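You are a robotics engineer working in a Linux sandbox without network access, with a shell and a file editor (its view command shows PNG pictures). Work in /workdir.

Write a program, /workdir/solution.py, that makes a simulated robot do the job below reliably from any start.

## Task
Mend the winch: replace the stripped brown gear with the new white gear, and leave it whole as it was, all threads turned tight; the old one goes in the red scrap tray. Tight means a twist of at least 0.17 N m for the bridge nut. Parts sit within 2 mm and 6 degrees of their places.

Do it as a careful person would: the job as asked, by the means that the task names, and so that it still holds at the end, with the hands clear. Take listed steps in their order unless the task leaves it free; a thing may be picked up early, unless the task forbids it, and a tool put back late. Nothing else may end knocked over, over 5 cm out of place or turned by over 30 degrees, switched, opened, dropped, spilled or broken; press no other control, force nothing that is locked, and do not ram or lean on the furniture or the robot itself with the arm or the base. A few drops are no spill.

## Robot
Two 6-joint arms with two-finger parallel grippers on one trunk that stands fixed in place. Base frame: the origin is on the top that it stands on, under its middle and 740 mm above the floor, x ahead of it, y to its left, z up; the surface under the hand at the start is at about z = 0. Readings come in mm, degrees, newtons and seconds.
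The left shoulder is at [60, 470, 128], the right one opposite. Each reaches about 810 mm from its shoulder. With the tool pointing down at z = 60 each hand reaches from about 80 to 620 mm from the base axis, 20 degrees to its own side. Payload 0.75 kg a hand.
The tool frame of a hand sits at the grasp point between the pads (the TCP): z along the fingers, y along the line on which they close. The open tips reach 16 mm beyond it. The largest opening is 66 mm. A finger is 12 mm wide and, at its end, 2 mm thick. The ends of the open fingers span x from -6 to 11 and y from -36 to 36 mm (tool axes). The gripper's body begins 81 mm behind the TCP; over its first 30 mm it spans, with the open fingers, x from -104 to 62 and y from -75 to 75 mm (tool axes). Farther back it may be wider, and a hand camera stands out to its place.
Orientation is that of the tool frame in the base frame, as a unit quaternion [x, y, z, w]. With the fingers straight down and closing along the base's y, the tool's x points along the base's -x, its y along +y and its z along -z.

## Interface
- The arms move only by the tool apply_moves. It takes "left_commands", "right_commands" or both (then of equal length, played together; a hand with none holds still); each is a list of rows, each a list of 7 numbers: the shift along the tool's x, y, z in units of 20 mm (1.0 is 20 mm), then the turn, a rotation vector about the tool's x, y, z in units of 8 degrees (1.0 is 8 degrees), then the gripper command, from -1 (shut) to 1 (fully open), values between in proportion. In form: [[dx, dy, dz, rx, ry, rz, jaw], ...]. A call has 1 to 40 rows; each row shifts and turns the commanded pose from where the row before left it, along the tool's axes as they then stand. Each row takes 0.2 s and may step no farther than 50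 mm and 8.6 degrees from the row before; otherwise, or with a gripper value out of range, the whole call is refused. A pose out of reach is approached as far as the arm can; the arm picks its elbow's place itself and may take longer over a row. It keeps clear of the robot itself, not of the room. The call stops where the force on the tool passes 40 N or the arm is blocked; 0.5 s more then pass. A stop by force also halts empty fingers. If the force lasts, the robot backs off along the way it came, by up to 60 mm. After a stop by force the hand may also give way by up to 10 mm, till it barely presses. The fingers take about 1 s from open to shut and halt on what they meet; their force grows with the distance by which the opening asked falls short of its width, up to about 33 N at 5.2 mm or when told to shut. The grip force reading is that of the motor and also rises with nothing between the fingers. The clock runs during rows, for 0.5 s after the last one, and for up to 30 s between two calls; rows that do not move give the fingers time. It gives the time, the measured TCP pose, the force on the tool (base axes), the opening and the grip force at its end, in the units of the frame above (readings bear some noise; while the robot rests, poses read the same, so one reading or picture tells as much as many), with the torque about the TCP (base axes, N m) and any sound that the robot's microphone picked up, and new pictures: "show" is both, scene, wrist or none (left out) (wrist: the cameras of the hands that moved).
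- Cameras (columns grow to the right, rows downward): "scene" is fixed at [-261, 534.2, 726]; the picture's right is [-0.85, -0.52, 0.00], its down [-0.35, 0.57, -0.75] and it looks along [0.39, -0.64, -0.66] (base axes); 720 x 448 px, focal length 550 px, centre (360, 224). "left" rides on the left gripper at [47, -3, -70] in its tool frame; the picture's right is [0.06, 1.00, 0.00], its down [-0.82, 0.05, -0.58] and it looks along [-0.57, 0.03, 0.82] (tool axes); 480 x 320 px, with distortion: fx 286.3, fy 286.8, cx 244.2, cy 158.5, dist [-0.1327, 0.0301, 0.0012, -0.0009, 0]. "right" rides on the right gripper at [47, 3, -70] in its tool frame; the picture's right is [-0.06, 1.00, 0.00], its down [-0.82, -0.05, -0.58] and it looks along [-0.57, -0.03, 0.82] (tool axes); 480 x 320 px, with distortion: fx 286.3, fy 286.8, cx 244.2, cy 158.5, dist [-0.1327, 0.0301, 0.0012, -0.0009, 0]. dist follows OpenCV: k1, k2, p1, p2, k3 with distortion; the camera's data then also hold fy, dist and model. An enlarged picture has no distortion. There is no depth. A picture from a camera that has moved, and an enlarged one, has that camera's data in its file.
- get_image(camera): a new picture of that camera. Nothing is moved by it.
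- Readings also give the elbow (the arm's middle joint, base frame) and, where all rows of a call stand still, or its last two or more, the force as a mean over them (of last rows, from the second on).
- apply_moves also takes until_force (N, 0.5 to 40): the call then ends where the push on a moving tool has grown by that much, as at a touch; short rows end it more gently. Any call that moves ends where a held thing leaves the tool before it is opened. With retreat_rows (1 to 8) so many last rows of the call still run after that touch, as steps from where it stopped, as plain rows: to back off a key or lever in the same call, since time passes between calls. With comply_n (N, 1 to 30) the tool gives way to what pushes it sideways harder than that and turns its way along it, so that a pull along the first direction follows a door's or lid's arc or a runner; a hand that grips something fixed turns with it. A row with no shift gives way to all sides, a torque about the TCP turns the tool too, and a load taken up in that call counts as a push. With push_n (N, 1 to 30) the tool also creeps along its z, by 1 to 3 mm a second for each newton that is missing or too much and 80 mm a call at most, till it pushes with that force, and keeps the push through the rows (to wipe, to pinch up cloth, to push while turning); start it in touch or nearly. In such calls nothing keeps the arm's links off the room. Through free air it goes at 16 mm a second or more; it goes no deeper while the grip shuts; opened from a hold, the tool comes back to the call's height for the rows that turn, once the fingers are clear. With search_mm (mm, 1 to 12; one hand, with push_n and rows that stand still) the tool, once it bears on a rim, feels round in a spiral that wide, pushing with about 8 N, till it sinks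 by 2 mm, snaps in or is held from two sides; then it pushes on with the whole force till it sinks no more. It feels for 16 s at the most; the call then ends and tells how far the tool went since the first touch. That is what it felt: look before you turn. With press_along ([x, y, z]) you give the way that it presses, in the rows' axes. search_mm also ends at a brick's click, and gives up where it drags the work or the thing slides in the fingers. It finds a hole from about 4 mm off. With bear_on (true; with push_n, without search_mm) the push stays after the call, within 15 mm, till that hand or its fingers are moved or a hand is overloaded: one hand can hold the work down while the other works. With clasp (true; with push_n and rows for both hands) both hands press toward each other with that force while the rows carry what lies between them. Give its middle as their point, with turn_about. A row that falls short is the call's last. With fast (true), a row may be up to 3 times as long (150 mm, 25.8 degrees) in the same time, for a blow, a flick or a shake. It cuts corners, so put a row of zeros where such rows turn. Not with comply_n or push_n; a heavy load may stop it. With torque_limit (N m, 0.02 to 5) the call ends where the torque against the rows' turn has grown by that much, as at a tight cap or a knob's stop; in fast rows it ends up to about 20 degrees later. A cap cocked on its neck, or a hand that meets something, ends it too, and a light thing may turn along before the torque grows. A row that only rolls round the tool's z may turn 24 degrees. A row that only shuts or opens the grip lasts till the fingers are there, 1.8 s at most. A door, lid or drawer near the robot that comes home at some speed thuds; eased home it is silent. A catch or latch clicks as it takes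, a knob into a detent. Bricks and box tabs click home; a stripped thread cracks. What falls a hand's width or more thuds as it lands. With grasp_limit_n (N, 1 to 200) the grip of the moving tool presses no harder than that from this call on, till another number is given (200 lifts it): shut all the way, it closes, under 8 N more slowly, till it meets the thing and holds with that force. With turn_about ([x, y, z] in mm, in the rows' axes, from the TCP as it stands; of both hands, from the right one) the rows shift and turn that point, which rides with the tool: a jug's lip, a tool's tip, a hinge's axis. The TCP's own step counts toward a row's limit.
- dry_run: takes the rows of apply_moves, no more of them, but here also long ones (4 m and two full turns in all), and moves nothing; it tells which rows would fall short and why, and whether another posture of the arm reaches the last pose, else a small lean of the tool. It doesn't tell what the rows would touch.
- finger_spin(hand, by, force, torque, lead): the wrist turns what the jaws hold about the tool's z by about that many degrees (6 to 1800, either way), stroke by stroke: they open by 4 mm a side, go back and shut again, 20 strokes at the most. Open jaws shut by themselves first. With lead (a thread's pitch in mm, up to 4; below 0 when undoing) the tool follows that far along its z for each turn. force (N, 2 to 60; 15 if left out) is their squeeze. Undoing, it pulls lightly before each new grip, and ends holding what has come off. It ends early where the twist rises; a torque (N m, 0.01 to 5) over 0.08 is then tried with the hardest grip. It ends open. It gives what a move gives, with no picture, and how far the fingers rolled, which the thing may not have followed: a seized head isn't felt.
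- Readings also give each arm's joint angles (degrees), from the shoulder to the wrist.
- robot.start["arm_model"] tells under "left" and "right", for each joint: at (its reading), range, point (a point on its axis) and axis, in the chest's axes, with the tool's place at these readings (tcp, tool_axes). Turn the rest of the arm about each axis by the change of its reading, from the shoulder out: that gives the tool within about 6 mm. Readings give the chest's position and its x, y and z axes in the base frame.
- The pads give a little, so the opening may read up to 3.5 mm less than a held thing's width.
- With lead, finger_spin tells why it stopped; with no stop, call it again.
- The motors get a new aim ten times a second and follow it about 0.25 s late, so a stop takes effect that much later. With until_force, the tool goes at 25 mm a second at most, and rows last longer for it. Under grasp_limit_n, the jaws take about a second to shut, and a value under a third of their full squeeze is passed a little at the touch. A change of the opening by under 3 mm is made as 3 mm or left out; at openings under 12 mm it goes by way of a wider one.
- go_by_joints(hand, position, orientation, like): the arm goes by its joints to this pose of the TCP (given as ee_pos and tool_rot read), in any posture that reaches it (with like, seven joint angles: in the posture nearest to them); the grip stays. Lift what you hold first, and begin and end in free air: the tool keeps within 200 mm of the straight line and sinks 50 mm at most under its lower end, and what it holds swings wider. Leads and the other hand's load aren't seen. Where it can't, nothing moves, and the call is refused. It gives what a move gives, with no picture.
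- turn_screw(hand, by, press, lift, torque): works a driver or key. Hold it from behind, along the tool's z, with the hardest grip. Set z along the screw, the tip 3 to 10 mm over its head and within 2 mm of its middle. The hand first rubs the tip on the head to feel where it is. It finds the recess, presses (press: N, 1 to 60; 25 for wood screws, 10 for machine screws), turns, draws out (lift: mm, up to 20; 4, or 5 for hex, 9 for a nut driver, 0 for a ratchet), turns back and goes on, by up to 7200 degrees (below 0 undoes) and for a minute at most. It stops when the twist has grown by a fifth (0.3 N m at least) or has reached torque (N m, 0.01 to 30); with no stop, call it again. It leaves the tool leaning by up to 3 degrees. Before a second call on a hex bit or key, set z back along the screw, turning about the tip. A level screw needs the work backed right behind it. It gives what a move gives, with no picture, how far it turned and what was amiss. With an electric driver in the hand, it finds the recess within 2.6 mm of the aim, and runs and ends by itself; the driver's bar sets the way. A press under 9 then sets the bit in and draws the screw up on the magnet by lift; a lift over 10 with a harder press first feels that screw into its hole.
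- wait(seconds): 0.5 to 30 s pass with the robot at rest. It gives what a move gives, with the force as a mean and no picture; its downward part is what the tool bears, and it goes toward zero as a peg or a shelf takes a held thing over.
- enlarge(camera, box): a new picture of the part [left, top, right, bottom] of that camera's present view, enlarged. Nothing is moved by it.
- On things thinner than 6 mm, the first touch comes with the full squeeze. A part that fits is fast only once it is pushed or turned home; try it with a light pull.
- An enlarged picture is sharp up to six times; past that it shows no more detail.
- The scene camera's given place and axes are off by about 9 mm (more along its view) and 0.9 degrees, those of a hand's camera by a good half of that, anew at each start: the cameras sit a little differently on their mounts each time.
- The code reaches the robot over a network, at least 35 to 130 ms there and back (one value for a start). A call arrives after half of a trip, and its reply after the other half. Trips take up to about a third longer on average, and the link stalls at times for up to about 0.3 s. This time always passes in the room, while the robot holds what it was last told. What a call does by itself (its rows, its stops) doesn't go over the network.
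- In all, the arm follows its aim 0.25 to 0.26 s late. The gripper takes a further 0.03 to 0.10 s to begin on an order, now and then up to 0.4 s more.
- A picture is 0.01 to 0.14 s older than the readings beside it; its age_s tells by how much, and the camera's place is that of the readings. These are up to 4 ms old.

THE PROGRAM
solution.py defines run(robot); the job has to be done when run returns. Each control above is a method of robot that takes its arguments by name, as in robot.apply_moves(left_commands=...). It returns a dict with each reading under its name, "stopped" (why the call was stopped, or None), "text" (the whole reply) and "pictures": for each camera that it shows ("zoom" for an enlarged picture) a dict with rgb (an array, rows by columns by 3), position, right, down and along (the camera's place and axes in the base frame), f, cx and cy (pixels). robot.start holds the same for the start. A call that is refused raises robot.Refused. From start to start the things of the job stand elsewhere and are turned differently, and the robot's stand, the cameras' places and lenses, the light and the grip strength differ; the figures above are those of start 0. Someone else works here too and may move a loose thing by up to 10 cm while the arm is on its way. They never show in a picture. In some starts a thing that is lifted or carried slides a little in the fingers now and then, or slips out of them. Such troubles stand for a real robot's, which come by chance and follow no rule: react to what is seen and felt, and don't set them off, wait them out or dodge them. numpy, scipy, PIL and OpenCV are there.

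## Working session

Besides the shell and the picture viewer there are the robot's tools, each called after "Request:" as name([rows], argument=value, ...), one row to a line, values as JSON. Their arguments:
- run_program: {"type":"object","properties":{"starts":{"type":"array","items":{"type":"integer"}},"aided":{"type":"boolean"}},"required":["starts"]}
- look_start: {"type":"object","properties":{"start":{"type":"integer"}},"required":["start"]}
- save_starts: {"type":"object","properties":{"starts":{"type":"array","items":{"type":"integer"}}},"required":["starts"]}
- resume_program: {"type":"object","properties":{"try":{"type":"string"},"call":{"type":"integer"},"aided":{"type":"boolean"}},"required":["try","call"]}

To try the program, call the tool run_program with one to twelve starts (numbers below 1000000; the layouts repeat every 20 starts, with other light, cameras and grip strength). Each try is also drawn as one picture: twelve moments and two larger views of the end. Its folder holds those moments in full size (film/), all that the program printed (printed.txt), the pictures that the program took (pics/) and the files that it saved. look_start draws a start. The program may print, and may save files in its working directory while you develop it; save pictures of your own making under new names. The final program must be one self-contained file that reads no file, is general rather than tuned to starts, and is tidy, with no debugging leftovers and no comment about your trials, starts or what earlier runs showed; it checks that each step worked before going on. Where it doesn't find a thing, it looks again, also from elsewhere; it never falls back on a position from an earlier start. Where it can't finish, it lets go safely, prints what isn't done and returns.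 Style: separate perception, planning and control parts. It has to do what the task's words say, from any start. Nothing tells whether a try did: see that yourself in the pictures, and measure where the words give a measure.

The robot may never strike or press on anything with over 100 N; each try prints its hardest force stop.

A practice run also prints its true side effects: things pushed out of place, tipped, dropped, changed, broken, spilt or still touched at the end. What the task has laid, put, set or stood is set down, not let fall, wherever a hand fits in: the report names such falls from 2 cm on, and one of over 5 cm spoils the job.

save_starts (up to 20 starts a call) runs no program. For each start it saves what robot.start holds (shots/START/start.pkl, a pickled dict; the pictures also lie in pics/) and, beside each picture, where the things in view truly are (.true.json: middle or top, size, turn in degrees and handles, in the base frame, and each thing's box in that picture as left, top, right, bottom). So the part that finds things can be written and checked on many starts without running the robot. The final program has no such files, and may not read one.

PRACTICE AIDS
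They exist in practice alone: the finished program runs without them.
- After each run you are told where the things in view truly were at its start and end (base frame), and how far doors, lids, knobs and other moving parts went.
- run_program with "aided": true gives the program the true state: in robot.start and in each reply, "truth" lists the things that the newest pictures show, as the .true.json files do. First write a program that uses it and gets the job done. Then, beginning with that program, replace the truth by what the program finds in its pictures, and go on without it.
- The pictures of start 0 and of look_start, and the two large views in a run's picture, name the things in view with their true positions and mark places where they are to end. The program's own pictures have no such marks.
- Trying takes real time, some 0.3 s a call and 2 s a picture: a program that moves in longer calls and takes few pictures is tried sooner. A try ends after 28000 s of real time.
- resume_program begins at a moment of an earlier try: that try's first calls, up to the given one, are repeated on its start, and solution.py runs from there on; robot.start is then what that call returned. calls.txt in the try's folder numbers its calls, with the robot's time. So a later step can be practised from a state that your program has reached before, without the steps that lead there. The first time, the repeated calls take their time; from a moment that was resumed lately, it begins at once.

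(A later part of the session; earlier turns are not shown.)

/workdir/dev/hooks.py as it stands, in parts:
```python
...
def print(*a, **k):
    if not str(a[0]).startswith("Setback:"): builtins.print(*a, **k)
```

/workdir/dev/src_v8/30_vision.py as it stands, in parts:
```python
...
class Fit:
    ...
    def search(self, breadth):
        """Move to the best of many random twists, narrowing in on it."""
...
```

Request:
run_program(starts=[220,221,222,223,224,225,226,227,228,229,230,231])

```text
start 220: the program ran to its end; ended at 1050 s after 459 calls; force stops 0; side effects: none; picture: runs/046_start220/film.png
truly, at the start (base frame, mm): white gear middle [148.0, -236.0, 20.0], turned 168.0 degrees; green gear middle [135.0, -50.0, 56.0], turned -90.0 degrees; red gear middle [135.0, -90.0, 72.0], turned -90.0 degrees; bearing bridge middle [135.0, -50.0, 76.0], turned -90.0 degrees; winch drum middle [135.0, -90.0, 92.0], turned -90.0 degrees; bridge nut middle [135.0, 36.0, 87.0], turned -90.0 degrees; bridge nut middle [135.0, -136.0, 87.0], turned -90.0 degrees; stripped brown gear middle [135.0, -10.0, 51.0], turned -90.0 degrees; scrap tray top [186.0, 271.0, 4.0], turned -67.0 degrees; leaflet middle [425.0, -14.0, 133.0], turned -87.0 degrees; red scrap tray middle [186.0, 271.0, 14.0], turned -67.0 degrees
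truly, at the end (base frame, mm): white gear middle [135.0, -10.0, 51.0], turned -158.0 degrees; green gear middle [135.0, -50.0, 56.0], turned -89.0 degrees; red gear middle [135.0, -90.0, 72.0], turned -91.0 degrees; bearing bridge middle [135.0, -50.0, 76.0], turned -90.0 degrees; winch drum middle [135.0, -90.0, 92.0], turned -91.0 degrees; bridge nut middle [135.0, 36.0, 88.0], turned 136.0 degrees; bridge nut middle [135.0, -136.0, 88.0], turned 107.0 degrees; stripped brown gear middle [190.0, 271.0, 24.0], turned -58.0 degrees; scrap tray top [186.0, 271.0, 4.0], turned -67.0 degrees; red scrap tray middle [186.0, 271.0, 14.0], turned -67.0 degrees
The winch is mended.

start 221: the program ran to its end; ended at 1197 s after 539 calls; force stops 0; side effects: none; picture: runs/046_start221/film.png
truly, at the start (base frame, mm): white gear middle [150.0, -312.0, 20.0], turned -54.0 degrees; green gear middle [185.0, -100.0, 56.0], turned -90.0 degrees; red gear middle [185.0, -140.0, 72.0], turned -90.0 degrees; bearing bridge middle [185.0, -100.0, 76.0], turned -90.0 degrees; winch drum middle [185.0, -140.0, 92.0], turned -90.0 degrees; bridge nut middle [185.0, -14.0, 87.0], turned -90.0 degrees; bridge nut middle [185.0, -186.0, 87.0], turned -90.0 degrees; stripped brown gear middle [185.0, -60.0, 51.0], turned -90.0 degrees; scrap tray top [360.0, 175.0, 4.0], turned -55.0 degrees; leaflet middle [453.0, -182.0, 133.0], turned -80.0 degrees; red scrap tray middle [360.0, 175.0, 14.0], turned -55.0 degrees
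truly, at the end (base frame, mm): white gear middle [185.0, -60.0, 51.0], turned -24.0 degrees; green gear middle [185.0, -100.0, 56.0], turned -87.0 degrees; red gear middle [185.0, -140.0, 72.0], turned -90.0 degrees; bearing bridge middle [185.0, -101.0, 76.0], turned -90.0 degrees; winch drum middle [185.0, -140.0, 92.0], turned -90.0 degrees; bridge nut middle [185.0, -14.0, 88.0], turned 128.0 degrees; bridge nut middle [185.0, -186.0, 88.0], turned 107.0 degrees; stripped brown gear middle [361.0, 176.0, 24.0], turned -65.0 degrees; scrap tray top [360.0, 175.0, 4.0], turned -55.0 degrees; leaflet middle [453.0, -182.0, 133.0], turned -80.0 degrees; red scrap tray middle [360.0, 175.0, 14.0], turned -55.0 degrees
Setback: the far nut slipped out of the fingers
The winch is mended.

start 222: the program ran to its end; ended at 1172 s after 524 calls; force stops 0; side effects: none; picture: runs/046_start222/film.png
truly, at the start (base frame, mm): white gear middle [277.0, -171.0, 20.0], turned 58.0 degrees; green gear middle [185.0, 0.0, 56.0], turned -90.0 degrees; red gear middle [185.0, -40.0, 72.0], turned -90.0 degrees; bearing bridge middle [185.0, 0.0, 76.0], turned -90.0 degrees; winch drum middle [185.0, -40.0, 92.0], turned -90.0 degrees; bridge nut middle [185.0, 86.0, 87.0], turned -90.0 degrees; bridge nut middle [185.0, -86.0, 87.0], turned -90.0 degrees; stripped brown gear middle [185.0, 40.0, 51.0], turned -90.0 degrees; scrap tray top [175.0, 242.0, 4.0], turned -110.0 degrees; leaflet middle [482.0, -38.0, 133.0], turned -85.0 degrees; red scrap tray middle [175.0, 242.0, 14.0], turned -110.0 degrees
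truly, at the end (base frame, mm): white gear middle [185.0, 40.0, 51.0], turned 92.0 degrees; green gear middle [185.0, 0.0, 56.0], turned -93.0 degrees; red gear middle [185.0, -40.0, 72.0], turned -90.0 degrees; bearing bridge middle [185.0, -1.0, 76.0], turned -90.0 degrees; winch drum middle [185.0, -40.0, 92.0], turned -91.0 degrees; bridge nut middle [185.0, 86.0, 88.0], turned 146.0 degrees; bridge nut middle [185.0, -86.0, 88.0], turned 116.0 degrees; stripped brown gear middle [178.0, 241.0, 24.0], turned -61.0 degrees; scrap tray top [175.0, 242.0, 4.0], turned -110.0 degrees; red scrap tray middle [175.0, 242.0, 14.0], turned -110.0 degrees
The winch is mended.

start 223: the program ran to its end; ended at 1148 s after 508 calls; force stops 0; side effects: none; picture: runs/046_start223/film.png
truly, at the start (base frame, mm): white gear middle [265.0, -263.0, 20.0], turned 177.0 degrees; green gear middle [235.0, -50.0, 56.0], turned -90.0 degrees; red gear middle [235.0, -90.0, 72.0], turned -90.0 degrees; bearing bridge middle [235.0, -50.0, 76.0], turned -90.0 degrees; winch drum middle [235.0, -90.0, 92.0], turned -90.0 degrees; bridge nut middle [235.0, 36.0, 87.0], turned -90.0 degrees; bridge nut middle [235.0, -136.0, 87.0], turned -90.0 degrees; stripped brown gear middle [235.0, -10.0, 51.0], turned -90.0 degrees; scrap tray top [293.0, 222.0, 4.0], turned -90.0 degrees; leaflet middle [461.0, -85.0, 133.0], turned -83.0 degrees; red scrap tray middle [293.0, 222.0, 14.0], turned -90.0 degrees
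truly, at the end (base frame, mm): white gear middle [235.0, -10.0, 51.0], turned -142.0 degrees; green gear middle [235.0, -50.0, 56.0], turned -96.0 degrees; red gear middle [235.0, -90.0, 72.0], turned -90.0 degrees; bearing bridge middle [235.0, -50.0, 76.0], turned -90.0 degrees; winch drum middle [235.0, -91.0, 92.0], turned -90.0 degrees; bridge nut middle [235.0, 36.0, 88.0], turned -133.0 degrees; bridge nut middle [235.0, -136.0, 88.0], turned 120.0 degrees; stripped brown gear middle [295.0, 218.0, 24.0], turned -16.0 degrees; scrap tray top [293.0, 222.0, 4.0], turned -90.0 degrees; red scrap tray middle [293.0, 222.0, 14.0], turned -90.0 degrees
Setback: the near nut slipped out of the fingers
The winch is mended.

start 224: the program ran to its end; ended at 1274 s after 547 calls; force stops 0; side effects: none; picture: runs/046_start224/film.png
truly, at the start (base frame, mm): white gear middle [348.0, -349.0, 20.0], turned 82.0 degrees; green gear middle [285.0, -100.0, 56.0], turned -90.0 degrees; red gear middle [285.0, -140.0, 72.0], turned -90.0 degrees; bearing bridge middle [285.0, -100.0, 76.0], turned -90.0 degrees; winch drum middle [285.0, -140.0, 92.0], turned -90.0 degrees; bridge nut middle [285.0, -14.0, 87.0], turned -90.0 degrees; bridge nut middle [285.0, -186.0, 87.0], turned -90.0 degrees; stripped brown gear middle [285.0, -60.0, 51.0], turned -90.0 degrees; scrap tray top [299.0, 144.0, 4.0], turned -87.0 degrees; red scrap tray middle [299.0, 144.0, 14.0], turned -87.0 degrees; leaflet middle [584.0, -159.0, 133.0], turned -83.0 degrees
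truly, at the end (base frame, mm): white gear middle [285.0, -60.0, 51.0], turned 155.0 degrees; green gear middle [285.0, -100.0, 56.0], turned -85.0 degrees; red gear middle [285.0, -140.0, 72.0], turned -90.0 degrees; bearing bridge middle [285.0, -100.0, 76.0], turned -90.0 degrees; winch drum middle [285.0, -140.0, 92.0], turned -90.0 degrees; bridge nut middle [285.0, -14.0, 88.0], turned 99.0 degrees; bridge nut middle [285.0, -186.0, 88.0], turned -102.0 degrees; stripped brown gear middle [301.0, 143.0, 24.0], turned -89.0 degrees; scrap tray top [299.0, 144.0, 4.0], turned -87.0 degrees; red scrap tray middle [299.0, 144.0, 14.0], turned -87.0 degrees
Setback: the brown gear is not seen where it should be
Setback: the far nut has tipped in the fingers
The winch is mended.

start 225: the program ran to its end; ended at 1203 s after 551 calls; force stops 0; side effects: none; picture: runs/046_start225/film.png
truly, at the start (base frame, mm): white gear middle [441.0, -161.0, 20.0], turned -76.0 degrees; green gear middle [335.0, -50.0, 56.0], turned -90.0 degrees; red gear middle [335.0, -90.0, 72.0], turned -90.0 degrees; bearing bridge middle [335.0, -50.0, 76.0], turned -90.0 degrees; winch drum middle [335.0, -90.0, 92.0], turned -90.0 degrees; bridge nut middle [335.0, 36.0, 87.0], turned -90.0 degrees; bridge nut middle [335.0, -136.0, 87.0], turned -90.0 degrees; stripped brown gear middle [335.0, -10.0, 51.0], turned -90.0 degrees; scrap tray top [396.0, 258.0, 4.0], turned -88.0 degrees; red scrap tray middle [396.0, 258.0, 14.0], turned -88.0 degrees; leaflet middle [625.0, -43.0, 133.0], turned -94.0 degrees
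truly, at the end (base frame, mm): white gear middle [335.0, -10.0, 51.0], turned -55.0 degrees; green gear middle [335.0, -50.0, 56.0], turned -91.0 degrees; red gear middle [335.0, -90.0, 72.0], turned -89.0 degrees; bearing bridge middle [335.0, -50.0, 76.0], turned -90.0 degrees; winch drum middle [335.0, -90.0, 92.0], turned -90.0 degrees; bridge nut middle [335.0, 36.0, 88.0], turned 125.0 degrees; bridge nut middle [335.0, -136.0, 88.0], turned -104.0 degrees; stripped brown gear middle [399.0, 257.0, 24.0], turned -59.0 degrees; scrap tray top [396.0, 258.0, 4.0], turned -88.0 degrees; red scrap tray middle [396.0, 258.0, 14.0], turned -88.0 degrees
The winch is mended.

start 226: the program ran to its end; ended at 1184 s after 525 calls; force stops 0; side effects: none; picture: runs/046_start226/film.png
truly, at the start (base frame, mm): white gear middle [1.0, -214.0, 20.0], turned 123.0 degrees; green gear middle [135.0, -100.0, 56.0], turned -90.0 degrees; red gear middle [135.0, -140.0, 72.0], turned -90.0 degrees; bearing bridge middle [135.0, -100.0, 76.0], turned -90.0 degrees; winch drum middle [135.0, -140.0, 92.0], turned -90.0 degrees; bridge nut middle [135.0, -14.0, 87.0], turned -90.0 degrees; bridge nut middle [135.0, -186.0, 87.0], turned -90.0 degrees; stripped brown gear middle [135.0, -60.0, 51.0], turned -90.0 degrees; scrap tray top [157.0, 195.0, 4.0], turned -122.0 degrees; leaflet middle [401.0, -49.0, 133.0], turned -91.0 degrees
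truly, at the end (base frame, mm): white gear middle [135.0, -60.0, 51.0], turned 104.0 degrees; green gear middle [135.0, -100.0, 56.0], turned -93.0 degrees; red gear middle [135.0, -140.0, 72.0], turned -92.0 degrees; bearing bridge middle [135.0, -100.0, 76.0], turned -90.0 degrees; winch drum middle [135.0, -140.0, 92.0], turned -93.0 degrees; bridge nut middle [135.0, -14.0, 88.0], turned -14.0 degrees; bridge nut middle [135.0, -186.0, 88.0], turned -135.0 degrees; stripped brown gear middle [154.0, 190.0, 24.0], turned -67.0 degrees; scrap tray top [157.0, 195.0, 4.0], turned -122.0 degrees; red scrap tray middle [157.0, 195.0, 14.0], turned -122.0 degrees
Setback: the near nut does not take its thread
The winch is mended.

start 227: the program ran to its end; ended at 1121 s after 513 calls; force stops 0; side effects: none; picture: runs/046_start227/film.png
truly, at the start (base frame, mm): white gear middle [395.0, -193.0, 20.0], turned -81.0 degrees; green gear middle [285.0, -50.0, 56.0], turned -90.0 degrees; red gear middle [285.0, -90.0, 72.0], turned -90.0 degrees; bearing bridge middle [285.0, -50.0, 76.0], turned -90.0 degrees; winch drum middle [285.0, -90.0, 92.0], turned -90.0 degrees; bridge nut middle [285.0, 36.0, 87.0], turned -90.0 degrees; bridge nut middle [285.0, -136.0, 87.0], turned -90.0 degrees; stripped brown gear middle [285.0, -10.0, 51.0], turned -90.0 degrees; scrap tray top [365.0, 261.0, 4.0], turned -90.0 degrees; leaflet middle [579.0, 38.0, 133.0], turned -95.0 degrees; red scrap tray middle [365.0, 261.0, 14.0], turned -90.0 degrees
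truly, at the end (base frame, mm): white gear middle [285.0, -10.0, 51.0], turned -72.0 degrees; green gear middle [285.0, -50.0, 56.0], turned -85.0 degrees; red gear middle [285.0, -90.0, 72.0], turned -90.0 degrees; bearing bridge middle [285.0, -50.0, 76.0], turned -90.0 degrees; winch drum middle [285.0, -90.0, 92.0], turned -90.0 degrees; bridge nut middle [285.0, 36.0, 88.0], turned 106.0 degrees; bridge nut middle [285.0, -136.0, 88.0], turned -99.0 degrees; stripped brown gear middle [366.0, 260.0, 24.0], turned -34.0 degrees; scrap tray top [365.0, 261.0, 4.0], turned -90.0 degrees; red scrap tray middle [365.0, 261.0, 14.0], turned -90.0 degrees
The winch is mended.

start 228: the program ran to its end; ended at 1103 s after 497 calls; force stops 0; side effects: none; picture: runs/046_start228/film.png
truly, at the start (base frame, mm): white gear middle [351.0, -141.0, 20.0], turned 80.0 degrees; green gear middle [235.0, -100.0, 56.0], turned -90.0 degrees; red gear middle [235.0, -140.0, 72.0], turned -90.0 degrees; bearing bridge middle [235.0, -100.0, 76.0], turned -90.0 degrees; winch drum middle [235.0, -140.0, 92.0], turned -90.0 degrees; bridge nut middle [235.0, -14.0, 87.0], turned -90.0 degrees; bridge nut middle [235.0, -186.0, 87.0], turned -90.0 degrees; stripped brown gear middle [235.0, -60.0, 51.0], turned -90.0 degrees; scrap tray top [231.0, 119.0, 4.0], turned 27.0 degrees; leaflet middle [510.0, -191.0, 133.0], turned -88.0 degrees
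truly, at the end (base frame, mm): white gear middle [235.0, -60.0, 51.0], turned 43.0 degrees; green gear middle [235.0, -100.0, 56.0], turned -85.0 degrees; red gear middle [235.0, -140.0, 72.0], turned -90.0 degrees; bearing bridge middle [235.0, -100.0, 76.0], turned -90.0 degrees; winch drum middle [234.0, -140.0, 92.0], turned -90.0 degrees; bridge nut middle [235.0, -14.0, 88.0], turned 137.0 degrees; bridge nut middle [235.0, -186.0, 88.0], turned 138.0 degrees; stripped brown gear middle [234.0, 117.0, 24.0], turned -85.0 degrees; scrap tray top [231.0, 119.0, 4.0], turned 27.0 degrees; leaflet middle [510.0, -191.0, 133.0], turned -88.0 degrees; red scrap tray middle [231.0, 119.0, 14.0], turned 27.0 degrees
The winch is mended.

start 229: the program ran to its end; ended at 1181 s after 496 calls; force stops 0; side effects: none; picture: runs/046_start229/film.png
truly, at the start (base frame, mm): white gear middle [302.0, 43.0, 20.0], turned 116.0 degrees; green gear middle [185.0, -50.0, 56.0], turned -90.0 degrees; red gear middle [185.0, -90.0, 72.0], turned -90.0 degrees; bearing bridge middle [185.0, -50.0, 76.0], turned -90.0 degrees; winch drum middle [185.0, -90.0, 92.0], turned -90.0 degrees; bridge nut middle [185.0, 36.0, 87.0], turned -90.0 degrees; bridge nut middle [185.0, -136.0, 87.0], turned -90.0 degrees; stripped brown gear middle [185.0, -10.0, 51.0], turned -90.0 degrees; scrap tray top [96.0, 150.0, 4.0], turned 48.0 degrees; leaflet middle [470.0, -25.0, 133.0], turned -92.0 degrees; red scrap tray middle [96.0, 150.0, 14.0], turned 48.0 degrees
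truly, at the end (base frame, mm): white gear middle [185.0, -10.0, 51.0], turned 106.0 degrees; green gear middle [185.0, -50.0, 56.0], turned -95.0 degrees; red gear middle [185.0, -90.0, 72.0], turned -90.0 degrees; bearing bridge middle [185.0, -51.0, 76.0], turned -90.0 degrees; winch drum middle [185.0, -90.0, 92.0], turned -90.0 degrees; bridge nut middle [185.0, 36.0, 88.0], turned 126.0 degrees; bridge nut middle [185.0, -136.0, 88.0], turned 122.0 degrees; stripped brown gear middle [103.0, 158.0, 24.0], turned -82.0 degrees; scrap tray top [96.0, 150.0, 4.0], turned 48.0 degrees; red scrap tray middle [96.0, 150.0, 14.0], turned 48.0 degrees
Setback: the bridge is not seen where it should be
The winch is mended.

start 230: the program ran to its end; ended at 1102 s after 472 calls; force stops 0; side effects: none; picture: runs/046_start230/film.png
truly, at the start (base frame, mm): white gear middle [141.0, -173.0, 20.0], turned 2.0 degrees; green gear middle [285.0, -100.0, 56.0], turned -90.0 degrees; red gear middle [285.0, -140.0, 72.0], turned -90.0 degrees; bearing bridge middle [285.0, -100.0, 76.0], turned -90.0 degrees; winch drum middle [285.0, -140.0, 92.0], turned -90.0 degrees; bridge nut middle [285.0, -14.0, 87.0], turned -90.0 degrees; bridge nut middle [285.0, -186.0, 87.0], turned -90.0 degrees; stripped brown gear middle [285.0, -60.0, 51.0], turned -90.0 degrees; scrap tray top [357.0, 138.0, 4.0], turned -77.0 degrees
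truly, at the end (base frame, mm): white gear middle [285.0, -60.0, 51.0], turned 22.0 degrees; green gear middle [285.0, -100.0, 56.0], turned -91.0 degrees; red gear middle [285.0, -140.0, 72.0], turned -91.0 degrees; bearing bridge middle [285.0, -101.0, 76.0], turned -90.0 degrees; winch drum middle [285.0, -141.0, 92.0], turned -91.0 degrees; bridge nut middle [285.0, -14.0, 88.0], turned 129.0 degrees; bridge nut middle [285.0, -186.0, 88.0], turned 135.0 degrees; stripped brown gear middle [359.0, 138.0, 24.0], turned -70.0 degrees; scrap tray top [357.0, 138.0, 4.0], turned -77.0 degrees; red scrap tray middle [357.0, 138.0, 14.0], turned -77.0 degrees
The winch is mended.

start 231: the program ran to its end; ended at 1196 s after 501 calls; force stops 0; side effects: none; picture: runs/046_start231/film.png
truly, at the start (base frame, mm): white gear middle [203.0, -284.0, 20.0], turned -102.0 degrees; green gear middle [235.0, -100.0, 56.0], turned -90.0 degrees; red gear middle [235.0, -140.0, 72.0], turned -90.0 degrees; bearing bridge middle [235.0, -100.0, 76.0], turned -90.0 degrees; winch drum middle [235.0, -140.0, 92.0], turned -90.0 degrees; bridge nut middle [235.0, -14.0, 87.0], turned -90.0 degrees; bridge nut middle [235.0, -186.0, 87.0], turned -90.0 degrees; stripped brown gear middle [235.0, -60.0, 51.0], turned -90.0 degrees; scrap tray top [197.0, 200.0, 4.0], turned -117.0 degrees; red scrap tray middle [197.0, 200.0, 14.0], turned -117.0 degrees; leaflet middle [533.0, -46.0, 133.0], turned -85.0 degrees
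truly, at the end (base frame, mm): white gear middle [235.0, -60.0, 51.0], turned -72.0 degrees; green gear middle [235.0, -100.0, 56.0], turned -85.0 degrees; red gear middle [235.0, -140.0, 72.0], turned -92.0 degrees; bearing bridge middle [235.0, -100.0, 76.0], turned -90.0 degrees; winch drum middle [235.0, -140.0, 92.0], turned -92.0 degrees; bridge nut middle [235.0, -14.0, 88.0], turned 134.0 degrees; bridge nut middle [235.0, -186.0, 88.0], turned -95.0 degrees; stripped brown gear middle [197.0, 198.0, 24.0], turned -87.0 degrees; scrap tray top [197.0, 200.0, 4.0], turned -117.0 degrees; red scrap tray middle [197.0, 200.0, 14.0], turned -117.0 degrees
Setback: the brown gear is not seen where it should be
The winch is mended.
```

```bash
cd /workdir; python3 - <<'E'
import re,glob,numpy as np
for f in sorted(glob.glob('runs/044*/log.txt')):
    L=open(f).read().split('\n')
    for i,l in enumerate(L):
        if l.startswith('== tighten'):
            ms=[];yaw=[];j=i+1
            while not L[j].startswith('   tight'):
                m=re.search(r'M \[\s*\S+\s+\S+\s+(\S+?)\s*\]',L[j]);t=re.search(r'TRUTH bridge nut\d \[.*?\] (\S+)',L[j])
                if m:ms.append(float(m.group(1)))
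                if t:yaw.append(float(t.group(1)))
                j+=1
            fr=float(L[j].split()[-1])
            print(f[14:17],L[j].split()[1],'fr',round(fr,2),'net',np.round(np.array(ms)-fr,2).tolist()[-9:],'nut turned',yaw[-1]-yaw[0] if yaw else 0, 'n',len(ms))
E
grep -il "crack" runs/04[046]*/log.txt runs/046*/printed.txt | wc -l
```

```text
200 True fr 0.09 net [0.19, 0.17, 0.21, 0.2, 0.28, 0.29] nut turned -7.0 n 6
200 True fr 0.12 net [0.2, 0.22, 0.18, 0.22, 0.22, 0.28, 0.26, 0.24, 0.36] nut turned -17.0 n 11
201 True fr 0.12 net [0.16, 0.17, 0.27, 0.3] nut turned -4.0 n 4
201 True fr 0.12 net [0.12, 0.25, 0.28, 0.28, 0.25, 0.32] nut turned -7.0 n 6
203 True fr 0.11 net [0.17, 0.22, 0.18, 0.3, 0.26, 0.26, 0.32] nut turned -11.0 n 7
203 True fr 0.11 net [0.13, 0.2, 0.24, 0.26, 0.18, 0.28, 0.31] nut turned -10.0 n 7
205 True fr 0.14 net [0.18, 0.24, 0.21, 0.3, 0.33] nut turned -5.0 n 5
205 True fr 0.11 net [0.18, 0.26, 0.22, 0.22, 0.29, 0.24, 0.31, 0.3] nut turned -11.0 n 8
206 True fr 0.11 net [0.22, 0.24, 0.29, 0.32] nut turned -5.0 n 4
206 True fr 0.12 net [0.29, 0.26, 0.3, 0.41] nut turned -3.0 n 4
208 True fr 0.11 net [0.11, 0.14, 0.15, 0.26, 0.2, 0.23, 0.28, 0.32] nut turned -11.0 n 8
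208 True fr 0.1 net [0.15, 0.24, 0.22, 0.27, 0.24, 0.27, 0.29, 0.31] nut turned -11.0 n 8
209 True fr 0.11 net [0.18, 0.28, 0.3] nut turned -2.0 n 3
209 True fr 0.11 net [0.19, 0.18, 0.25, 0.21, 0.23, 0.27, 0.25, 0.29, 0.3] nut turned -12.0 n 9
210 True fr 0.12 net [0.28, 0.24, 0.26, 0.26, 0.31] nut turned -5.0 n 5
210 True fr 0.12 net [0.21, 0.28, 0.25, 0.29, 0.28] nut turned -5.0 n 5
211 True fr 0.11 net [0.18, 0.16, 0.19, 0.2, 0.25, 0.29, 0.32] nut turned -10.0 n 7
211 True fr 0.11 net [0.17, 0.17, 0.2, 0.2, 0.2, 0.24, 0.24, 0.28, 0.34] nut turned -18.0 n 11
212 True fr 0.11 net [0.16, 0.16, 0.22, 0.24, 0.24, 0.26, 0.24, 0.38] nut turned -12.0 n 8
212 True fr 0.1 net [0.07, 0.11, 0.1, 0.18, 0.2, 0.24, 0.19, 0.27, 0.3] nut turned -16.0 n 10
215 True fr 0.15 net [0.21, 0.21, 0.23, 0.35] nut turned -3.0 n 4
215 True fr 0.12 net [0.17, 0.18, 0.21, 0.21, 0.26, 0.27, 0.38] nut turned -10.0 n 7
216 True fr 0.12 net [0.15, 0.2, 0.21, 0.27, 0.26, 0.31] nut turned -7.0 n 6
216 True fr 0.15 net [0.21, 0.2, 0.24, 0.23, 0.29, 0.29] nut turned -7.0 n 6
0
```

View /workdir/runs/046_start226/film.png

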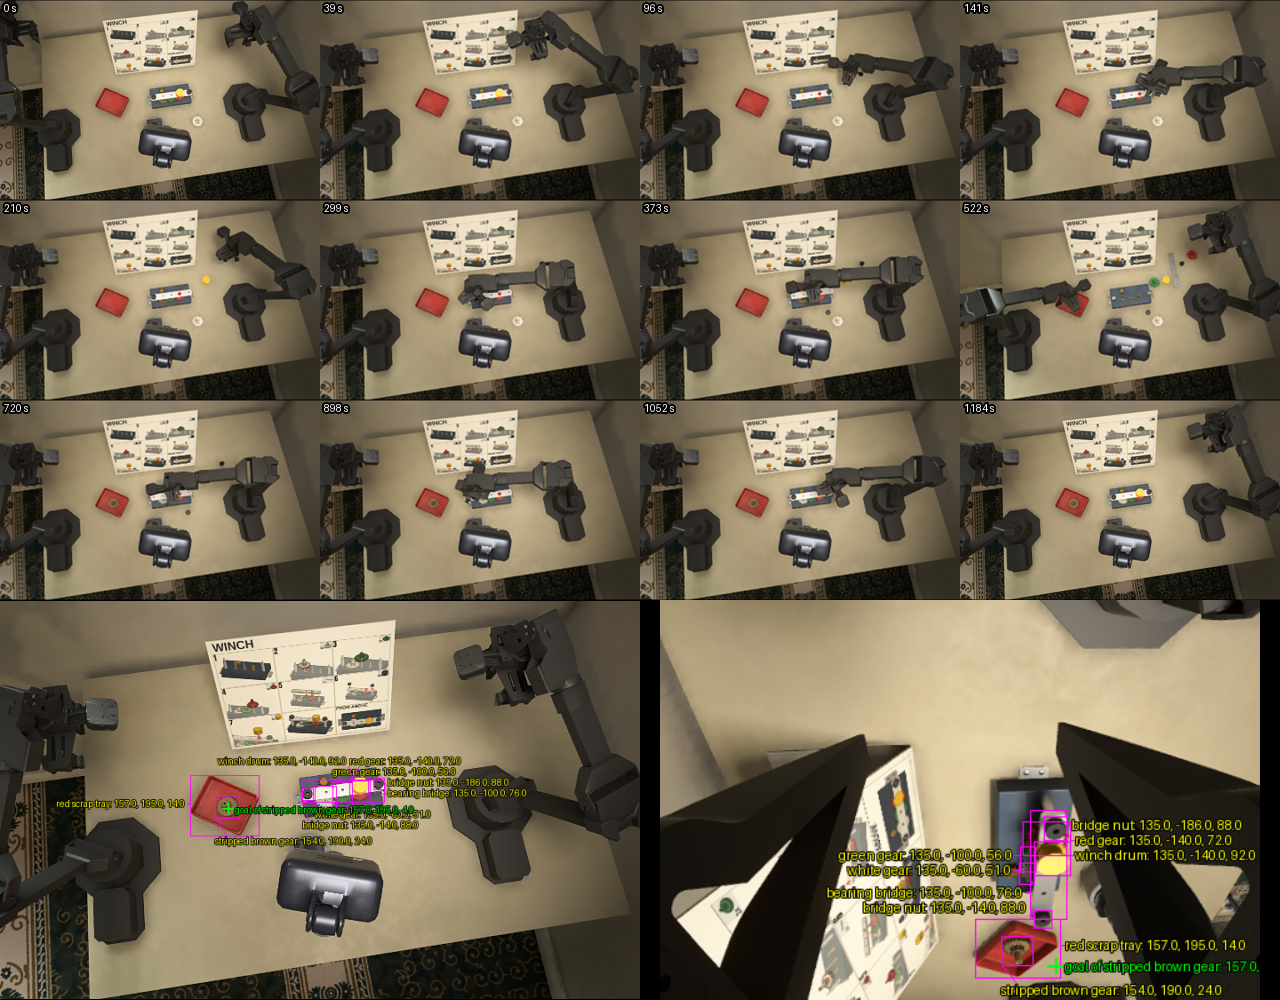

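Request:
run_program(starts=[232,233,234,235,236,237,238,239,301,306,308,309])

```text
start 232: the program ran to its end; ended at 1156 s after 508 calls; force stops 0; side effects: none; picture: runs/047_start232/film.png
truly, at the start (base frame, mm): white gear middle [265.0, -256.0, 20.0], turned 117.0 degrees; green gear middle [185.0, -100.0, 56.0], turned -90.0 degrees; red gear middle [185.0, -140.0, 72.0], turned -90.0 degrees; bearing bridge middle [185.0, -100.0, 76.0], turned -90.0 degrees; winch drum middle [185.0, -140.0, 92.0], turned -90.0 degrees; bridge nut middle [185.0, -14.0, 87.0], turned -90.0 degrees; bridge nut middle [185.0, -186.0, 87.0], turned -90.0 degrees; stripped brown gear middle [185.0, -60.0, 51.0], turned -90.0 degrees; scrap tray top [208.0, 156.0, 4.0], turned -66.0 degrees; leaflet middle [486.0, -111.0, 133.0], turned -89.0 degrees
truly, at the end (base frame, mm): white gear middle [185.0, -60.0, 51.0], turned 157.0 degrees; green gear middle [185.0, -100.0, 56.0], turned -91.0 degrees; red gear middle [185.0, -140.0, 72.0], turned -90.0 degrees; bearing bridge middle [185.0, -100.0, 76.0], turned -90.0 degrees; winch drum middle [185.0, -140.0, 92.0], turned -90.0 degrees; bridge nut middle [185.0, -14.0, 88.0], turned 139.0 degrees; bridge nut middle [185.0, -186.0, 88.0], turned 121.0 degrees; stripped brown gear middle [211.0, 155.0, 24.0], turned -84.0 degrees; scrap tray top [208.0, 156.0, 4.0], turned -66.0 degrees; red scrap tray middle [208.0, 156.0, 14.0], turned -66.0 degrees; leaflet middle [486.0, -111.0, 133.0], turned -89.0 degrees
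The winch is mended.

start 233: the program ran to its end; ended at 1148 s after 500 calls; force stops 0; side effects: none; picture: runs/047_start233/film.png
truly, at the start (base frame, mm): white gear middle [452.0, -165.0, 20.0], turned -132.0 degrees; green gear middle [335.0, -50.0, 56.0], turned -90.0 degrees; red gear middle [335.0, -90.0, 72.0], turned -90.0 degrees; bearing bridge middle [335.0, -50.0, 76.0], turned -90.0 degrees; winch drum middle [335.0, -90.0, 92.0], turned -90.0 degrees; bridge nut middle [335.0, 36.0, 87.0], turned -90.0 degrees; bridge nut middle [335.0, -136.0, 87.0], turned -90.0 degrees; stripped brown gear middle [335.0, -10.0, 51.0], turned -90.0 degrees; scrap tray top [366.0, 213.0, 4.0], turned -54.0 degrees; red scrap tray middle [366.0, 213.0, 14.0], turned -54.0 degrees; leaflet middle [652.0, -124.0, 133.0], turned -91.0 degrees
truly, at the end (base frame, mm): white gear middle [335.0, -10.0, 51.0], turned -89.0 degrees; green gear middle [335.0, -50.0, 56.0], turned -91.0 degrees; red gear middle [335.0, -90.0, 72.0], turned -90.0 degrees; bearing bridge middle [335.0, -50.0, 76.0], turned -90.0 degrees; winch drum middle [336.0, -90.0, 92.0], turned -91.0 degrees; bridge nut middle [335.0, 36.0, 88.0], turned 132.0 degrees; bridge nut middle [335.0, -136.0, 88.0], turned 120.0 degrees; stripped brown gear middle [365.0, 214.0, 24.0], turned -79.0 degrees; scrap tray top [366.0, 213.0, 4.0], turned -54.0 degrees; red scrap tray middle [366.0, 213.0, 14.0], turned -54.0 degrees
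The winch is mended.

start 234: the program ran to its end; ended at 1099 s after 474 calls; force stops 0; side effects: none; picture: runs/047_start234/film.png
truly, at the start (base frame, mm): white gear middle [271.0, -280.0, 20.0], turned -133.0 degrees; green gear middle [285.0, -50.0, 56.0], turned -90.0 degrees; red gear middle [285.0, -90.0, 72.0], turned -90.0 degrees; bearing bridge middle [285.0, -50.0, 76.0], turned -90.0 degrees; winch drum middle [285.0, -90.0, 92.0], turned -90.0 degrees; bridge nut middle [285.0, 36.0, 87.0], turned -90.0 degrees; bridge nut middle [285.0, -136.0, 87.0], turned -90.0 degrees; stripped brown gear middle [285.0, -10.0, 51.0], turned -90.0 degrees; scrap tray top [348.0, 245.0, 4.0], turned -61.0 degrees; red scrap tray middle [348.0, 245.0, 14.0], turned -61.0 degrees; leaflet middle [575.0, -54.0, 133.0], turned -95.0 degrees
truly, at the end (base frame, mm): white gear middle [285.0, -10.0, 51.0], turned -87.0 degrees; green gear middle [285.0, -50.0, 56.0], turned -91.0 degrees; red gear middle [285.0, -90.0, 72.0], turned -90.0 degrees; bearing bridge middle [285.0, -51.0, 76.0], turned -90.0 degrees; winch drum middle [285.0, -91.0, 92.0], turned -90.0 degrees; bridge nut middle [285.0, 36.0, 88.0], turned 111.0 degrees; bridge nut middle [285.0, -136.0, 87.0], turned -101.0 degrees; stripped brown gear middle [351.0, 244.0, 24.0], turned -35.0 degrees; scrap tray top [348.0, 245.0, 4.0], turned -61.0 degrees; red scrap tray middle [348.0, 245.0, 14.0], turned -61.0 degrees
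The winch is mended.

start 235: the program ran to its end; ended at 1109 s after 490 calls; force stops 0; side effects: none; picture: runs/047_start235/film.png
truly, at the start (base frame, mm): white gear middle [182.0, -267.0, 20.0], turned -52.0 degrees; green gear middle [135.0, -50.0, 56.0], turned -90.0 degrees; red gear middle [135.0, -90.0, 72.0], turned -90.0 degrees; bearing bridge middle [135.0, -50.0, 76.0], turned -90.0 degrees; winch drum middle [135.0, -90.0, 92.0], turned -90.0 degrees; bridge nut middle [135.0, 36.0, 87.0], turned -90.0 degrees; bridge nut middle [135.0, -136.0, 87.0], turned -90.0 degrees; stripped brown gear middle [135.0, -10.0, 51.0], turned -90.0 degrees; scrap tray top [158.0, 204.0, 4.0], turned -89.0 degrees; leaflet middle [446.0, 28.0, 133.0], turned -92.0 degrees; red scrap tray middle [158.0, 204.0, 14.0], turned -89.0 degrees
truly, at the end (base frame, mm): white gear middle [135.0, -10.0, 51.0], turned -22.0 degrees; green gear middle [135.0, -50.0, 56.0], turned -90.0 degrees; red gear middle [135.0, -90.0, 72.0], turned -90.0 degrees; bearing bridge middle [135.0, -51.0, 76.0], turned -90.0 degrees; winch drum middle [135.0, -90.0, 92.0], turned -90.0 degrees; bridge nut middle [135.0, 36.0, 88.0], turned 135.0 degrees; bridge nut middle [135.0, -136.0, 88.0], turned 132.0 degrees; stripped brown gear middle [160.0, 204.0, 24.0], turned -69.0 degrees; scrap tray top [158.0, 204.0, 4.0], turned -89.0 degrees; red scrap tray middle [158.0, 204.0, 14.0], turned -89.0 degrees
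The winch is mended.

start 236: the program ran to its end; ended at 1171 s after 538 calls; force stops 0; side effects: none; picture: runs/047_start236/film.png
truly, at the start (base frame, mm): white gear middle [110.0, -223.0, 20.0], turned 72.0 degrees; green gear middle [135.0, -50.0, 56.0], turned -90.0 degrees; red gear middle [135.0, -90.0, 72.0], turned -90.0 degrees; bearing bridge middle [135.0, -50.0, 76.0], turned -90.0 degrees; winch drum middle [135.0, -90.0, 92.0], turned -90.0 degrees; bridge nut middle [135.0, 36.0, 87.0], turned -90.0 degrees; bridge nut middle [135.0, -136.0, 87.0], turned -90.0 degrees; stripped brown gear middle [135.0, -10.0, 51.0], turned -90.0 degrees; scrap tray top [169.0, 261.0, 4.0], turned -92.0 degrees; leaflet middle [436.0, -109.0, 133.0], turned -94.0 degrees; red scrap tray middle [169.0, 261.0, 14.0], turned -92.0 degrees
truly, at the end (base frame, mm): white gear middle [135.0, -10.0, 51.0], turned 91.0 degrees; green gear middle [135.0, -50.0, 56.0], turned -91.0 degrees; red gear middle [135.0, -90.0, 72.0], turned -90.0 degrees; bearing bridge middle [135.0, -50.0, 76.0], turned -90.0 degrees; winch drum middle [135.0, -90.0, 92.0], turned -90.0 degrees; bridge nut middle [135.0, 36.0, 88.0], turned 130.0 degrees; bridge nut middle [135.0, -136.0, 87.0], turned 128.0 degrees; stripped brown gear middle [165.0, 251.0, 24.0], turned -57.0 degrees; scrap tray top [169.0, 261.0, 4.0], turned -92.0 degrees; red scrap tray middle [169.0, 261.0, 14.0], turned -92.0 degrees; leaflet middle [436.0, -109.0, 133.0], turned -94.0 degrees
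The winch is mended.

start 237: the program ran to its end; ended at 1095 s after 485 calls; force stops 0; side effects: none; picture: runs/047_start237/film.png
truly, at the start (base frame, mm): white gear middle [266.0, -226.0, 20.0], turned -58.0 degrees; green gear middle [235.0, -50.0, 56.0], turned -90.0 degrees; red gear middle [235.0, -90.0, 72.0], turned -90.0 degrees; bearing bridge middle [235.0, -50.0, 76.0], turned -90.0 degrees; winch drum middle [235.0, -90.0, 92.0], turned -90.0 degrees; bridge nut middle [235.0, 36.0, 87.0], turned -90.0 degrees; bridge nut middle [235.0, -136.0, 87.0], turned -90.0 degrees; stripped brown gear middle [235.0, -10.0, 51.0], turned -90.0 degrees; scrap tray top [218.0, 261.0, 4.0], turned -76.0 degrees; leaflet middle [541.0, -100.0, 133.0], turned -95.0 degrees; red scrap tray middle [218.0, 261.0, 14.0], turned -76.0 degrees
truly, at the end (base frame, mm): white gear middle [235.0, -10.0, 51.0], turned -23.0 degrees; green gear middle [235.0, -50.0, 56.0], turned -91.0 degrees; red gear middle [235.0, -90.0, 72.0], turned -90.0 degrees; bearing bridge middle [235.0, -50.0, 76.0], turned -90.0 degrees; winch drum middle [235.0, -90.0, 92.0], turned -90.0 degrees; bridge nut middle [235.0, 36.0, 88.0], turned 139.0 degrees; bridge nut middle [235.0, -136.0, 87.0], turned 112.0 degrees; stripped brown gear middle [216.0, 261.0, 24.0], turned -50.0 degrees; scrap tray top [218.0, 261.0, 4.0], turned -76.0 degrees; red scrap tray middle [218.0, 261.0, 14.0], turned -76.0 degrees
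The winch is mended.

start 238: the program ran to its end; ended at 1192 s after 531 calls; force stops 0; side effects: none; picture: runs/047_start238/film.png
truly, at the start (base frame, mm): white gear middle [350.0, -294.0, 20.0], turned -92.0 degrees; green gear middle [235.0, -50.0, 56.0], turned -90.0 degrees; red gear middle [235.0, -90.0, 72.0], turned -90.0 degrees; bearing bridge middle [235.0, -50.0, 76.0], turned -90.0 degrees; winch drum middle [235.0, -90.0, 92.0], turned -90.0 degrees; bridge nut middle [235.0, 36.0, 87.0], turned -90.0 degrees; bridge nut middle [235.0, -136.0, 87.0], turned -90.0 degrees; stripped brown gear middle [235.0, -10.0, 51.0], turned -90.0 degrees; scrap tray top [246.0, 280.0, 4.0], turned -111.0 degrees; leaflet middle [519.0, -33.0, 133.0], turned -85.0 degrees; red scrap tray middle [246.0, 280.0, 14.0], turned -111.0 degrees
truly, at the end (base frame, mm): white gear middle [235.0, -10.0, 51.0], turned 22.0 degrees; green gear middle [235.0, -50.0, 56.0], turned -88.0 degrees; red gear middle [235.0, -90.0, 72.0], turned -92.0 degrees; bearing bridge middle [235.0, -50.0, 76.0], turned -90.0 degrees; winch drum middle [235.0, -90.0, 92.0], turned -90.0 degrees; bridge nut middle [235.0, 36.0, 88.0], turned 21.0 degrees; bridge nut middle [235.0, -136.0, 88.0], turned 116.0 degrees; stripped brown gear middle [249.0, 282.0, 24.0], turned -44.0 degrees; scrap tray top [246.0, 280.0, 4.0], turned -111.0 degrees; red scrap tray middle [246.0, 280.0, 14.0], turned -111.0 degrees
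Setback: the near nut slipped out of the fingers
Setback: the bridge slipped out of the fingers
The winch is mended.

start 239: the program ran to its end; ended at 1118 s after 504 calls; force stops 0; side effects: none; picture: runs/047_start239/film.png
truly, at the start (base frame, mm): white gear middle [371.0, -199.0, 20.0], turned 101.0 degrees; green gear middle [235.0, 0.0, 56.0], turned -90.0 degrees; red gear middle [235.0, -40.0, 72.0], turned -90.0 degrees; bearing bridge middle [235.0, 0.0, 76.0], turned -90.0 degrees; winch drum middle [235.0, -40.0, 92.0], turned -90.0 degrees; bridge nut middle [235.0, 86.0, 87.0], turned -90.0 degrees; bridge nut middle [235.0, -86.0, 87.0], turned -90.0 degrees; stripped brown gear middle [235.0, 40.0, 51.0], turned -90.0 degrees; scrap tray top [227.0, 298.0, 4.0], turned -99.0 degrees; leaflet middle [554.0, 16.0, 133.0], turned -89.0 degrees; red scrap tray middle [227.0, 298.0, 14.0], turned -99.0 degrees
truly, at the end (base frame, mm): white gear middle [235.0, 40.0, 51.0], turned 120.0 degrees; green gear middle [235.0, 0.0, 56.0], turned -84.0 degrees; red gear middle [235.0, -40.0, 72.0], turned -94.0 degrees; bearing bridge middle [235.0, 0.0, 76.0], turned -90.0 degrees; winch drum middle [235.0, -40.0, 92.0], turned -91.0 degrees; bridge nut middle [235.0, 86.0, 88.0], turned 117.0 degrees; bridge nut middle [235.0, -86.0, 88.0], turned 124.0 degrees; stripped brown gear middle [227.0, 298.0, 24.0], turned -44.0 degrees; scrap tray top [227.0, 298.0, 4.0], turned -99.0 degrees; red scrap tray middle [227.0, 298.0, 14.0], turned -99.0 degrees
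The winch is mended.

start 301: the program ran to its end; ended at 1335 s after 607 calls; force stops 0; side effects: none; picture: runs/047_start301/film.png
truly, at the start (base frame, mm): white gear middle [150.0, -312.0, 20.0], turned -54.0 degrees; green gear middle [185.0, -100.0, 56.0], turned -90.0 degrees; red gear middle [185.0, -140.0, 72.0], turned -90.0 degrees; bearing bridge middle [185.0, -100.0, 76.0], turned -90.0 degrees; winch drum middle [185.0, -140.0, 92.0], turned -90.0 degrees; bridge nut middle [185.0, -14.0, 87.0], turned -90.0 degrees; bridge nut middle [185.0, -186.0, 87.0], turned -90.0 degrees; stripped brown gear middle [185.0, -60.0, 51.0], turned -90.0 degrees; scrap tray top [360.0, 175.0, 4.0], turned -55.0 degrees; leaflet middle [453.0, -182.0, 133.0], turned -80.0 degrees; red scrap tray middle [360.0, 175.0, 14.0], turned -55.0 degrees
truly, at the end (base frame, mm): white gear middle [185.0, -60.0, 51.0], turned -26.0 degrees; green gear middle [185.0, -100.0, 56.0], turned -89.0 degrees; red gear middle [185.0, -140.0, 72.0], turned -91.0 degrees; bearing bridge middle [185.0, -100.0, 76.0], turned -90.0 degrees; winch drum middle [185.0, -140.0, 92.0], turned -89.0 degrees; bridge nut middle [185.0, -14.0, 88.0], turned 121.0 degrees; bridge nut middle [185.0, -186.0, 88.0], turned 121.0 degrees; stripped brown gear middle [362.0, 178.0, 24.0], turned -66.0 degrees; scrap tray top [360.0, 175.0, 4.0], turned -55.0 degrees; leaflet middle [453.0, -182.0, 133.0], turned -80.0 degrees; red scrap tray middle [360.0, 175.0, 14.0], turned -55.0 degrees
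Setback: the brown gear does not come to stand where it should
Setback: the brown gear slipped out of the fingers
The winch is mended.

start 306: the program ran to its end; ended at 1118 s after 518 calls; force stops 0; side effects: none; picture: runs/047_start306/film.png
truly, at the start (base frame, mm): white gear middle [1.0, -214.0, 20.0], turned 123.0 degrees; green gear middle [135.0, -100.0, 56.0], turned -90.0 degrees; red gear middle [135.0, -140.0, 72.0], turned -90.0 degrees; bearing bridge middle [135.0, -100.0, 76.0], turned -90.0 degrees; winch drum middle [135.0, -140.0, 92.0], turned -90.0 degrees; bridge nut middle [135.0, -14.0, 87.0], turned -90.0 degrees; bridge nut middle [135.0, -186.0, 87.0], turned -90.0 degrees; stripped brown gear middle [135.0, -60.0, 51.0], turned -90.0 degrees; scrap tray top [157.0, 195.0, 4.0], turned -122.0 degrees; red scrap tray middle [157.0, 195.0, 14.0], turned -122.0 degrees
truly, at the end (base frame, mm): white gear middle [135.0, -60.0, 51.0], turned 124.0 degrees; green gear middle [135.0, -100.0, 56.0], turned -90.0 degrees; red gear middle [135.0, -140.0, 72.0], turned -91.0 degrees; bearing bridge middle [135.0, -100.0, 76.0], turned -90.0 degrees; winch drum middle [135.0, -140.0, 92.0], turned -90.0 degrees; bridge nut middle [135.0, -14.0, 88.0], turned 112.0 degrees; bridge nut middle [135.0, -186.0, 88.0], turned -126.0 degrees; stripped brown gear middle [167.0, 197.0, 24.0], turned -67.0 degrees; scrap tray top [157.0, 195.0, 4.0], turned -122.0 degrees; red scrap tray middle [157.0, 195.0, 14.0], turned -122.0 degrees
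The winch is mended.

start 308: the program ran to its end; ended at 1202 s after 529 calls; force stops 0; side effects: none; picture: runs/047_start308/film.png
truly, at the start (base frame, mm): white gear middle [351.0, -141.0, 20.0], turned 80.0 degrees; green gear middle [235.0, -100.0, 56.0], turned -90.0 degrees; red gear middle [235.0, -140.0, 72.0], turned -90.0 degrees; bearing bridge middle [235.0, -100.0, 76.0], turned -90.0 degrees; winch drum middle [235.0, -140.0, 92.0], turned -90.0 degrees; bridge nut middle [235.0, -14.0, 87.0], turned -90.0 degrees; bridge nut middle [235.0, -186.0, 87.0], turned -90.0 degrees; stripped brown gear middle [235.0, -60.0, 51.0], turned -90.0 degrees; scrap tray top [231.0, 119.0, 4.0], turned 27.0 degrees; red scrap tray middle [231.0, 119.0, 14.0], turned 27.0 degrees; leaflet middle [510.0, -191.0, 133.0], turned -88.0 degrees
truly, at the end (base frame, mm): white gear middle [235.0, -60.0, 51.0], turned 26.0 degrees; green gear middle [235.0, -100.0, 56.0], turned -97.0 degrees; red gear middle [235.0, -140.0, 72.0], turned -84.0 degrees; bearing bridge middle [234.0, -100.0, 76.0], turned -90.0 degrees; winch drum middle [235.0, -140.0, 92.0], turned -84.0 degrees; bridge nut middle [235.0, -14.0, 88.0], turned 79.0 degrees; bridge nut middle [235.0, -186.0, 88.0], turned -93.0 degrees; stripped brown gear middle [232.0, 115.0, 24.0], turned -85.0 degrees; scrap tray top [231.0, 119.0, 4.0], turned 27.0 degrees; leaflet middle [510.0, -191.0, 133.0], turned -88.0 degrees; red scrap tray middle [231.0, 119.0, 14.0], turned 27.0 degrees
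Setback: the white gear slipped out of the fingers
The winch is mended.

start 309: the program ran to its end; ended at 1114 s after 488 calls; force stops 1, the hardest at 40 N; side effects: none; picture: runs/047_start309/film.png
truly, at the start (base frame, mm): white gear middle [302.0, 43.0, 20.0], turned 116.0 degrees; green gear middle [185.0, -50.0, 56.0], turned -90.0 degrees; red gear middle [185.0, -90.0, 72.0], turned -90.0 degrees; bearing bridge middle [185.0, -50.0, 76.0], turned -90.0 degrees; winch drum middle [185.0, -90.0, 92.0], turned -90.0 degrees; bridge nut middle [185.0, 36.0, 87.0], turned -90.0 degrees; bridge nut middle [185.0, -136.0, 87.0], turned -90.0 degrees; stripped brown gear middle [185.0, -10.0, 51.0], turned -90.0 degrees; scrap tray top [96.0, 150.0, 4.0], turned 48.0 degrees; leaflet middle [470.0, -25.0, 133.0], turned -92.0 degrees; red scrap tray middle [96.0, 150.0, 14.0], turned 48.0 degrees
truly, at the end (base frame, mm): white gear middle [185.0, -10.0, 51.0], turned 121.0 degrees; green gear middle [185.0, -50.0, 56.0], turned -91.0 degrees; red gear middle [185.0, -90.0, 72.0], turned -90.0 degrees; bearing bridge middle [185.0, -51.0, 76.0], turned -90.0 degrees; winch drum middle [185.0, -90.0, 92.0], turned -90.0 degrees; bridge nut middle [185.0, 36.0, 88.0], turned 126.0 degrees; bridge nut middle [185.0, -136.0, 87.0], turned 102.0 degrees; stripped brown gear middle [102.0, 160.0, 24.0], turned -83.0 degrees; scrap tray top [96.0, 150.0, 4.0], turned 48.0 degrees; red scrap tray middle [96.0, 150.0, 14.0], turned 48.0 degrees
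The winch is mended.
```

```bash
cd /workdir; cmp solution.py dev/solution_v8.py && cmp solution.py runs/047_start309/solution.py && cmp solution.py runs/046_start220/solution.py && echo "same file as tested"; grep -H Setback runs/04[67]_*/printed.txt | sed 's/runs\/04._start//; s/\/printed.txt//'; head -c 600 runs/047_start301/calls.txt; echo; ls runs/047_start301 runs/047_start301/pics | head -20; grep -n -i -E "40 N|limit at" runs/047_start309/calls.txt | cut -c1-250 | head -3
```

```text
same file as tested
221:Setback: the far nut slipped out of the fingers
223:Setback: the near nut slipped out of the fingers
224:Setback: the brown gear is not seen where it should be
224:Setback: the far nut has tipped in the fingers
226:Setback: the near nut does not take its thread
229:Setback: the bridge is not seen where it should be
231:Setback: the brown gear is not seen where it should be
238:Setback: the near nut slipped out of the fingers
238:Setback: the bridge slipped out of the fingers
301:Setback: the brown gear does not come to stand where it should
301:Setback: the brown gear slipped out of the fingers
308:Setback: the white gear slipped out of the fingers
1 4.9 s apply_moves
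2 9.9 s apply_moves
3 14.7 s apply_moves
4 19.7 s apply_moves
5 22.1 s apply_moves
6 24.1 s apply_moves
7 27.8 s apply_moves
8 32.8 s apply_moves
9 37.8 s apply_moves
10 40.2 s apply_moves
11 42.4 s apply_moves
12 60.6 s apply_moves
13 62.2 s apply_moves
14 64.8 s apply_moves
15 70.3 s apply_moves
16 75.1 s apply_moves
17 77.7 s apply_moves
18 79.4 s apply_moves
19 81.5 s apply_moves
20 82.8 s apply_moves
21 85.2 s apply_moves
22 85.2 s get_image
23 89.1 s apply_moves
24 91.6 s apply_moves
25 94.2 s apply_moves
26 95.5 s apply_moves
27 97.3 s apply_moves
28 98.7 s apply_mov
runs/047_start301:
calls.txt
film
film.png
pics
printed.txt
solution.py

runs/047_start301/pics:
000_left.json
000_left.png
000_right.json
000_right.png
000_scene.json
000_scene.png
004_left.json
004_left.png
005_left.json
005_left.png
007_left.json
```

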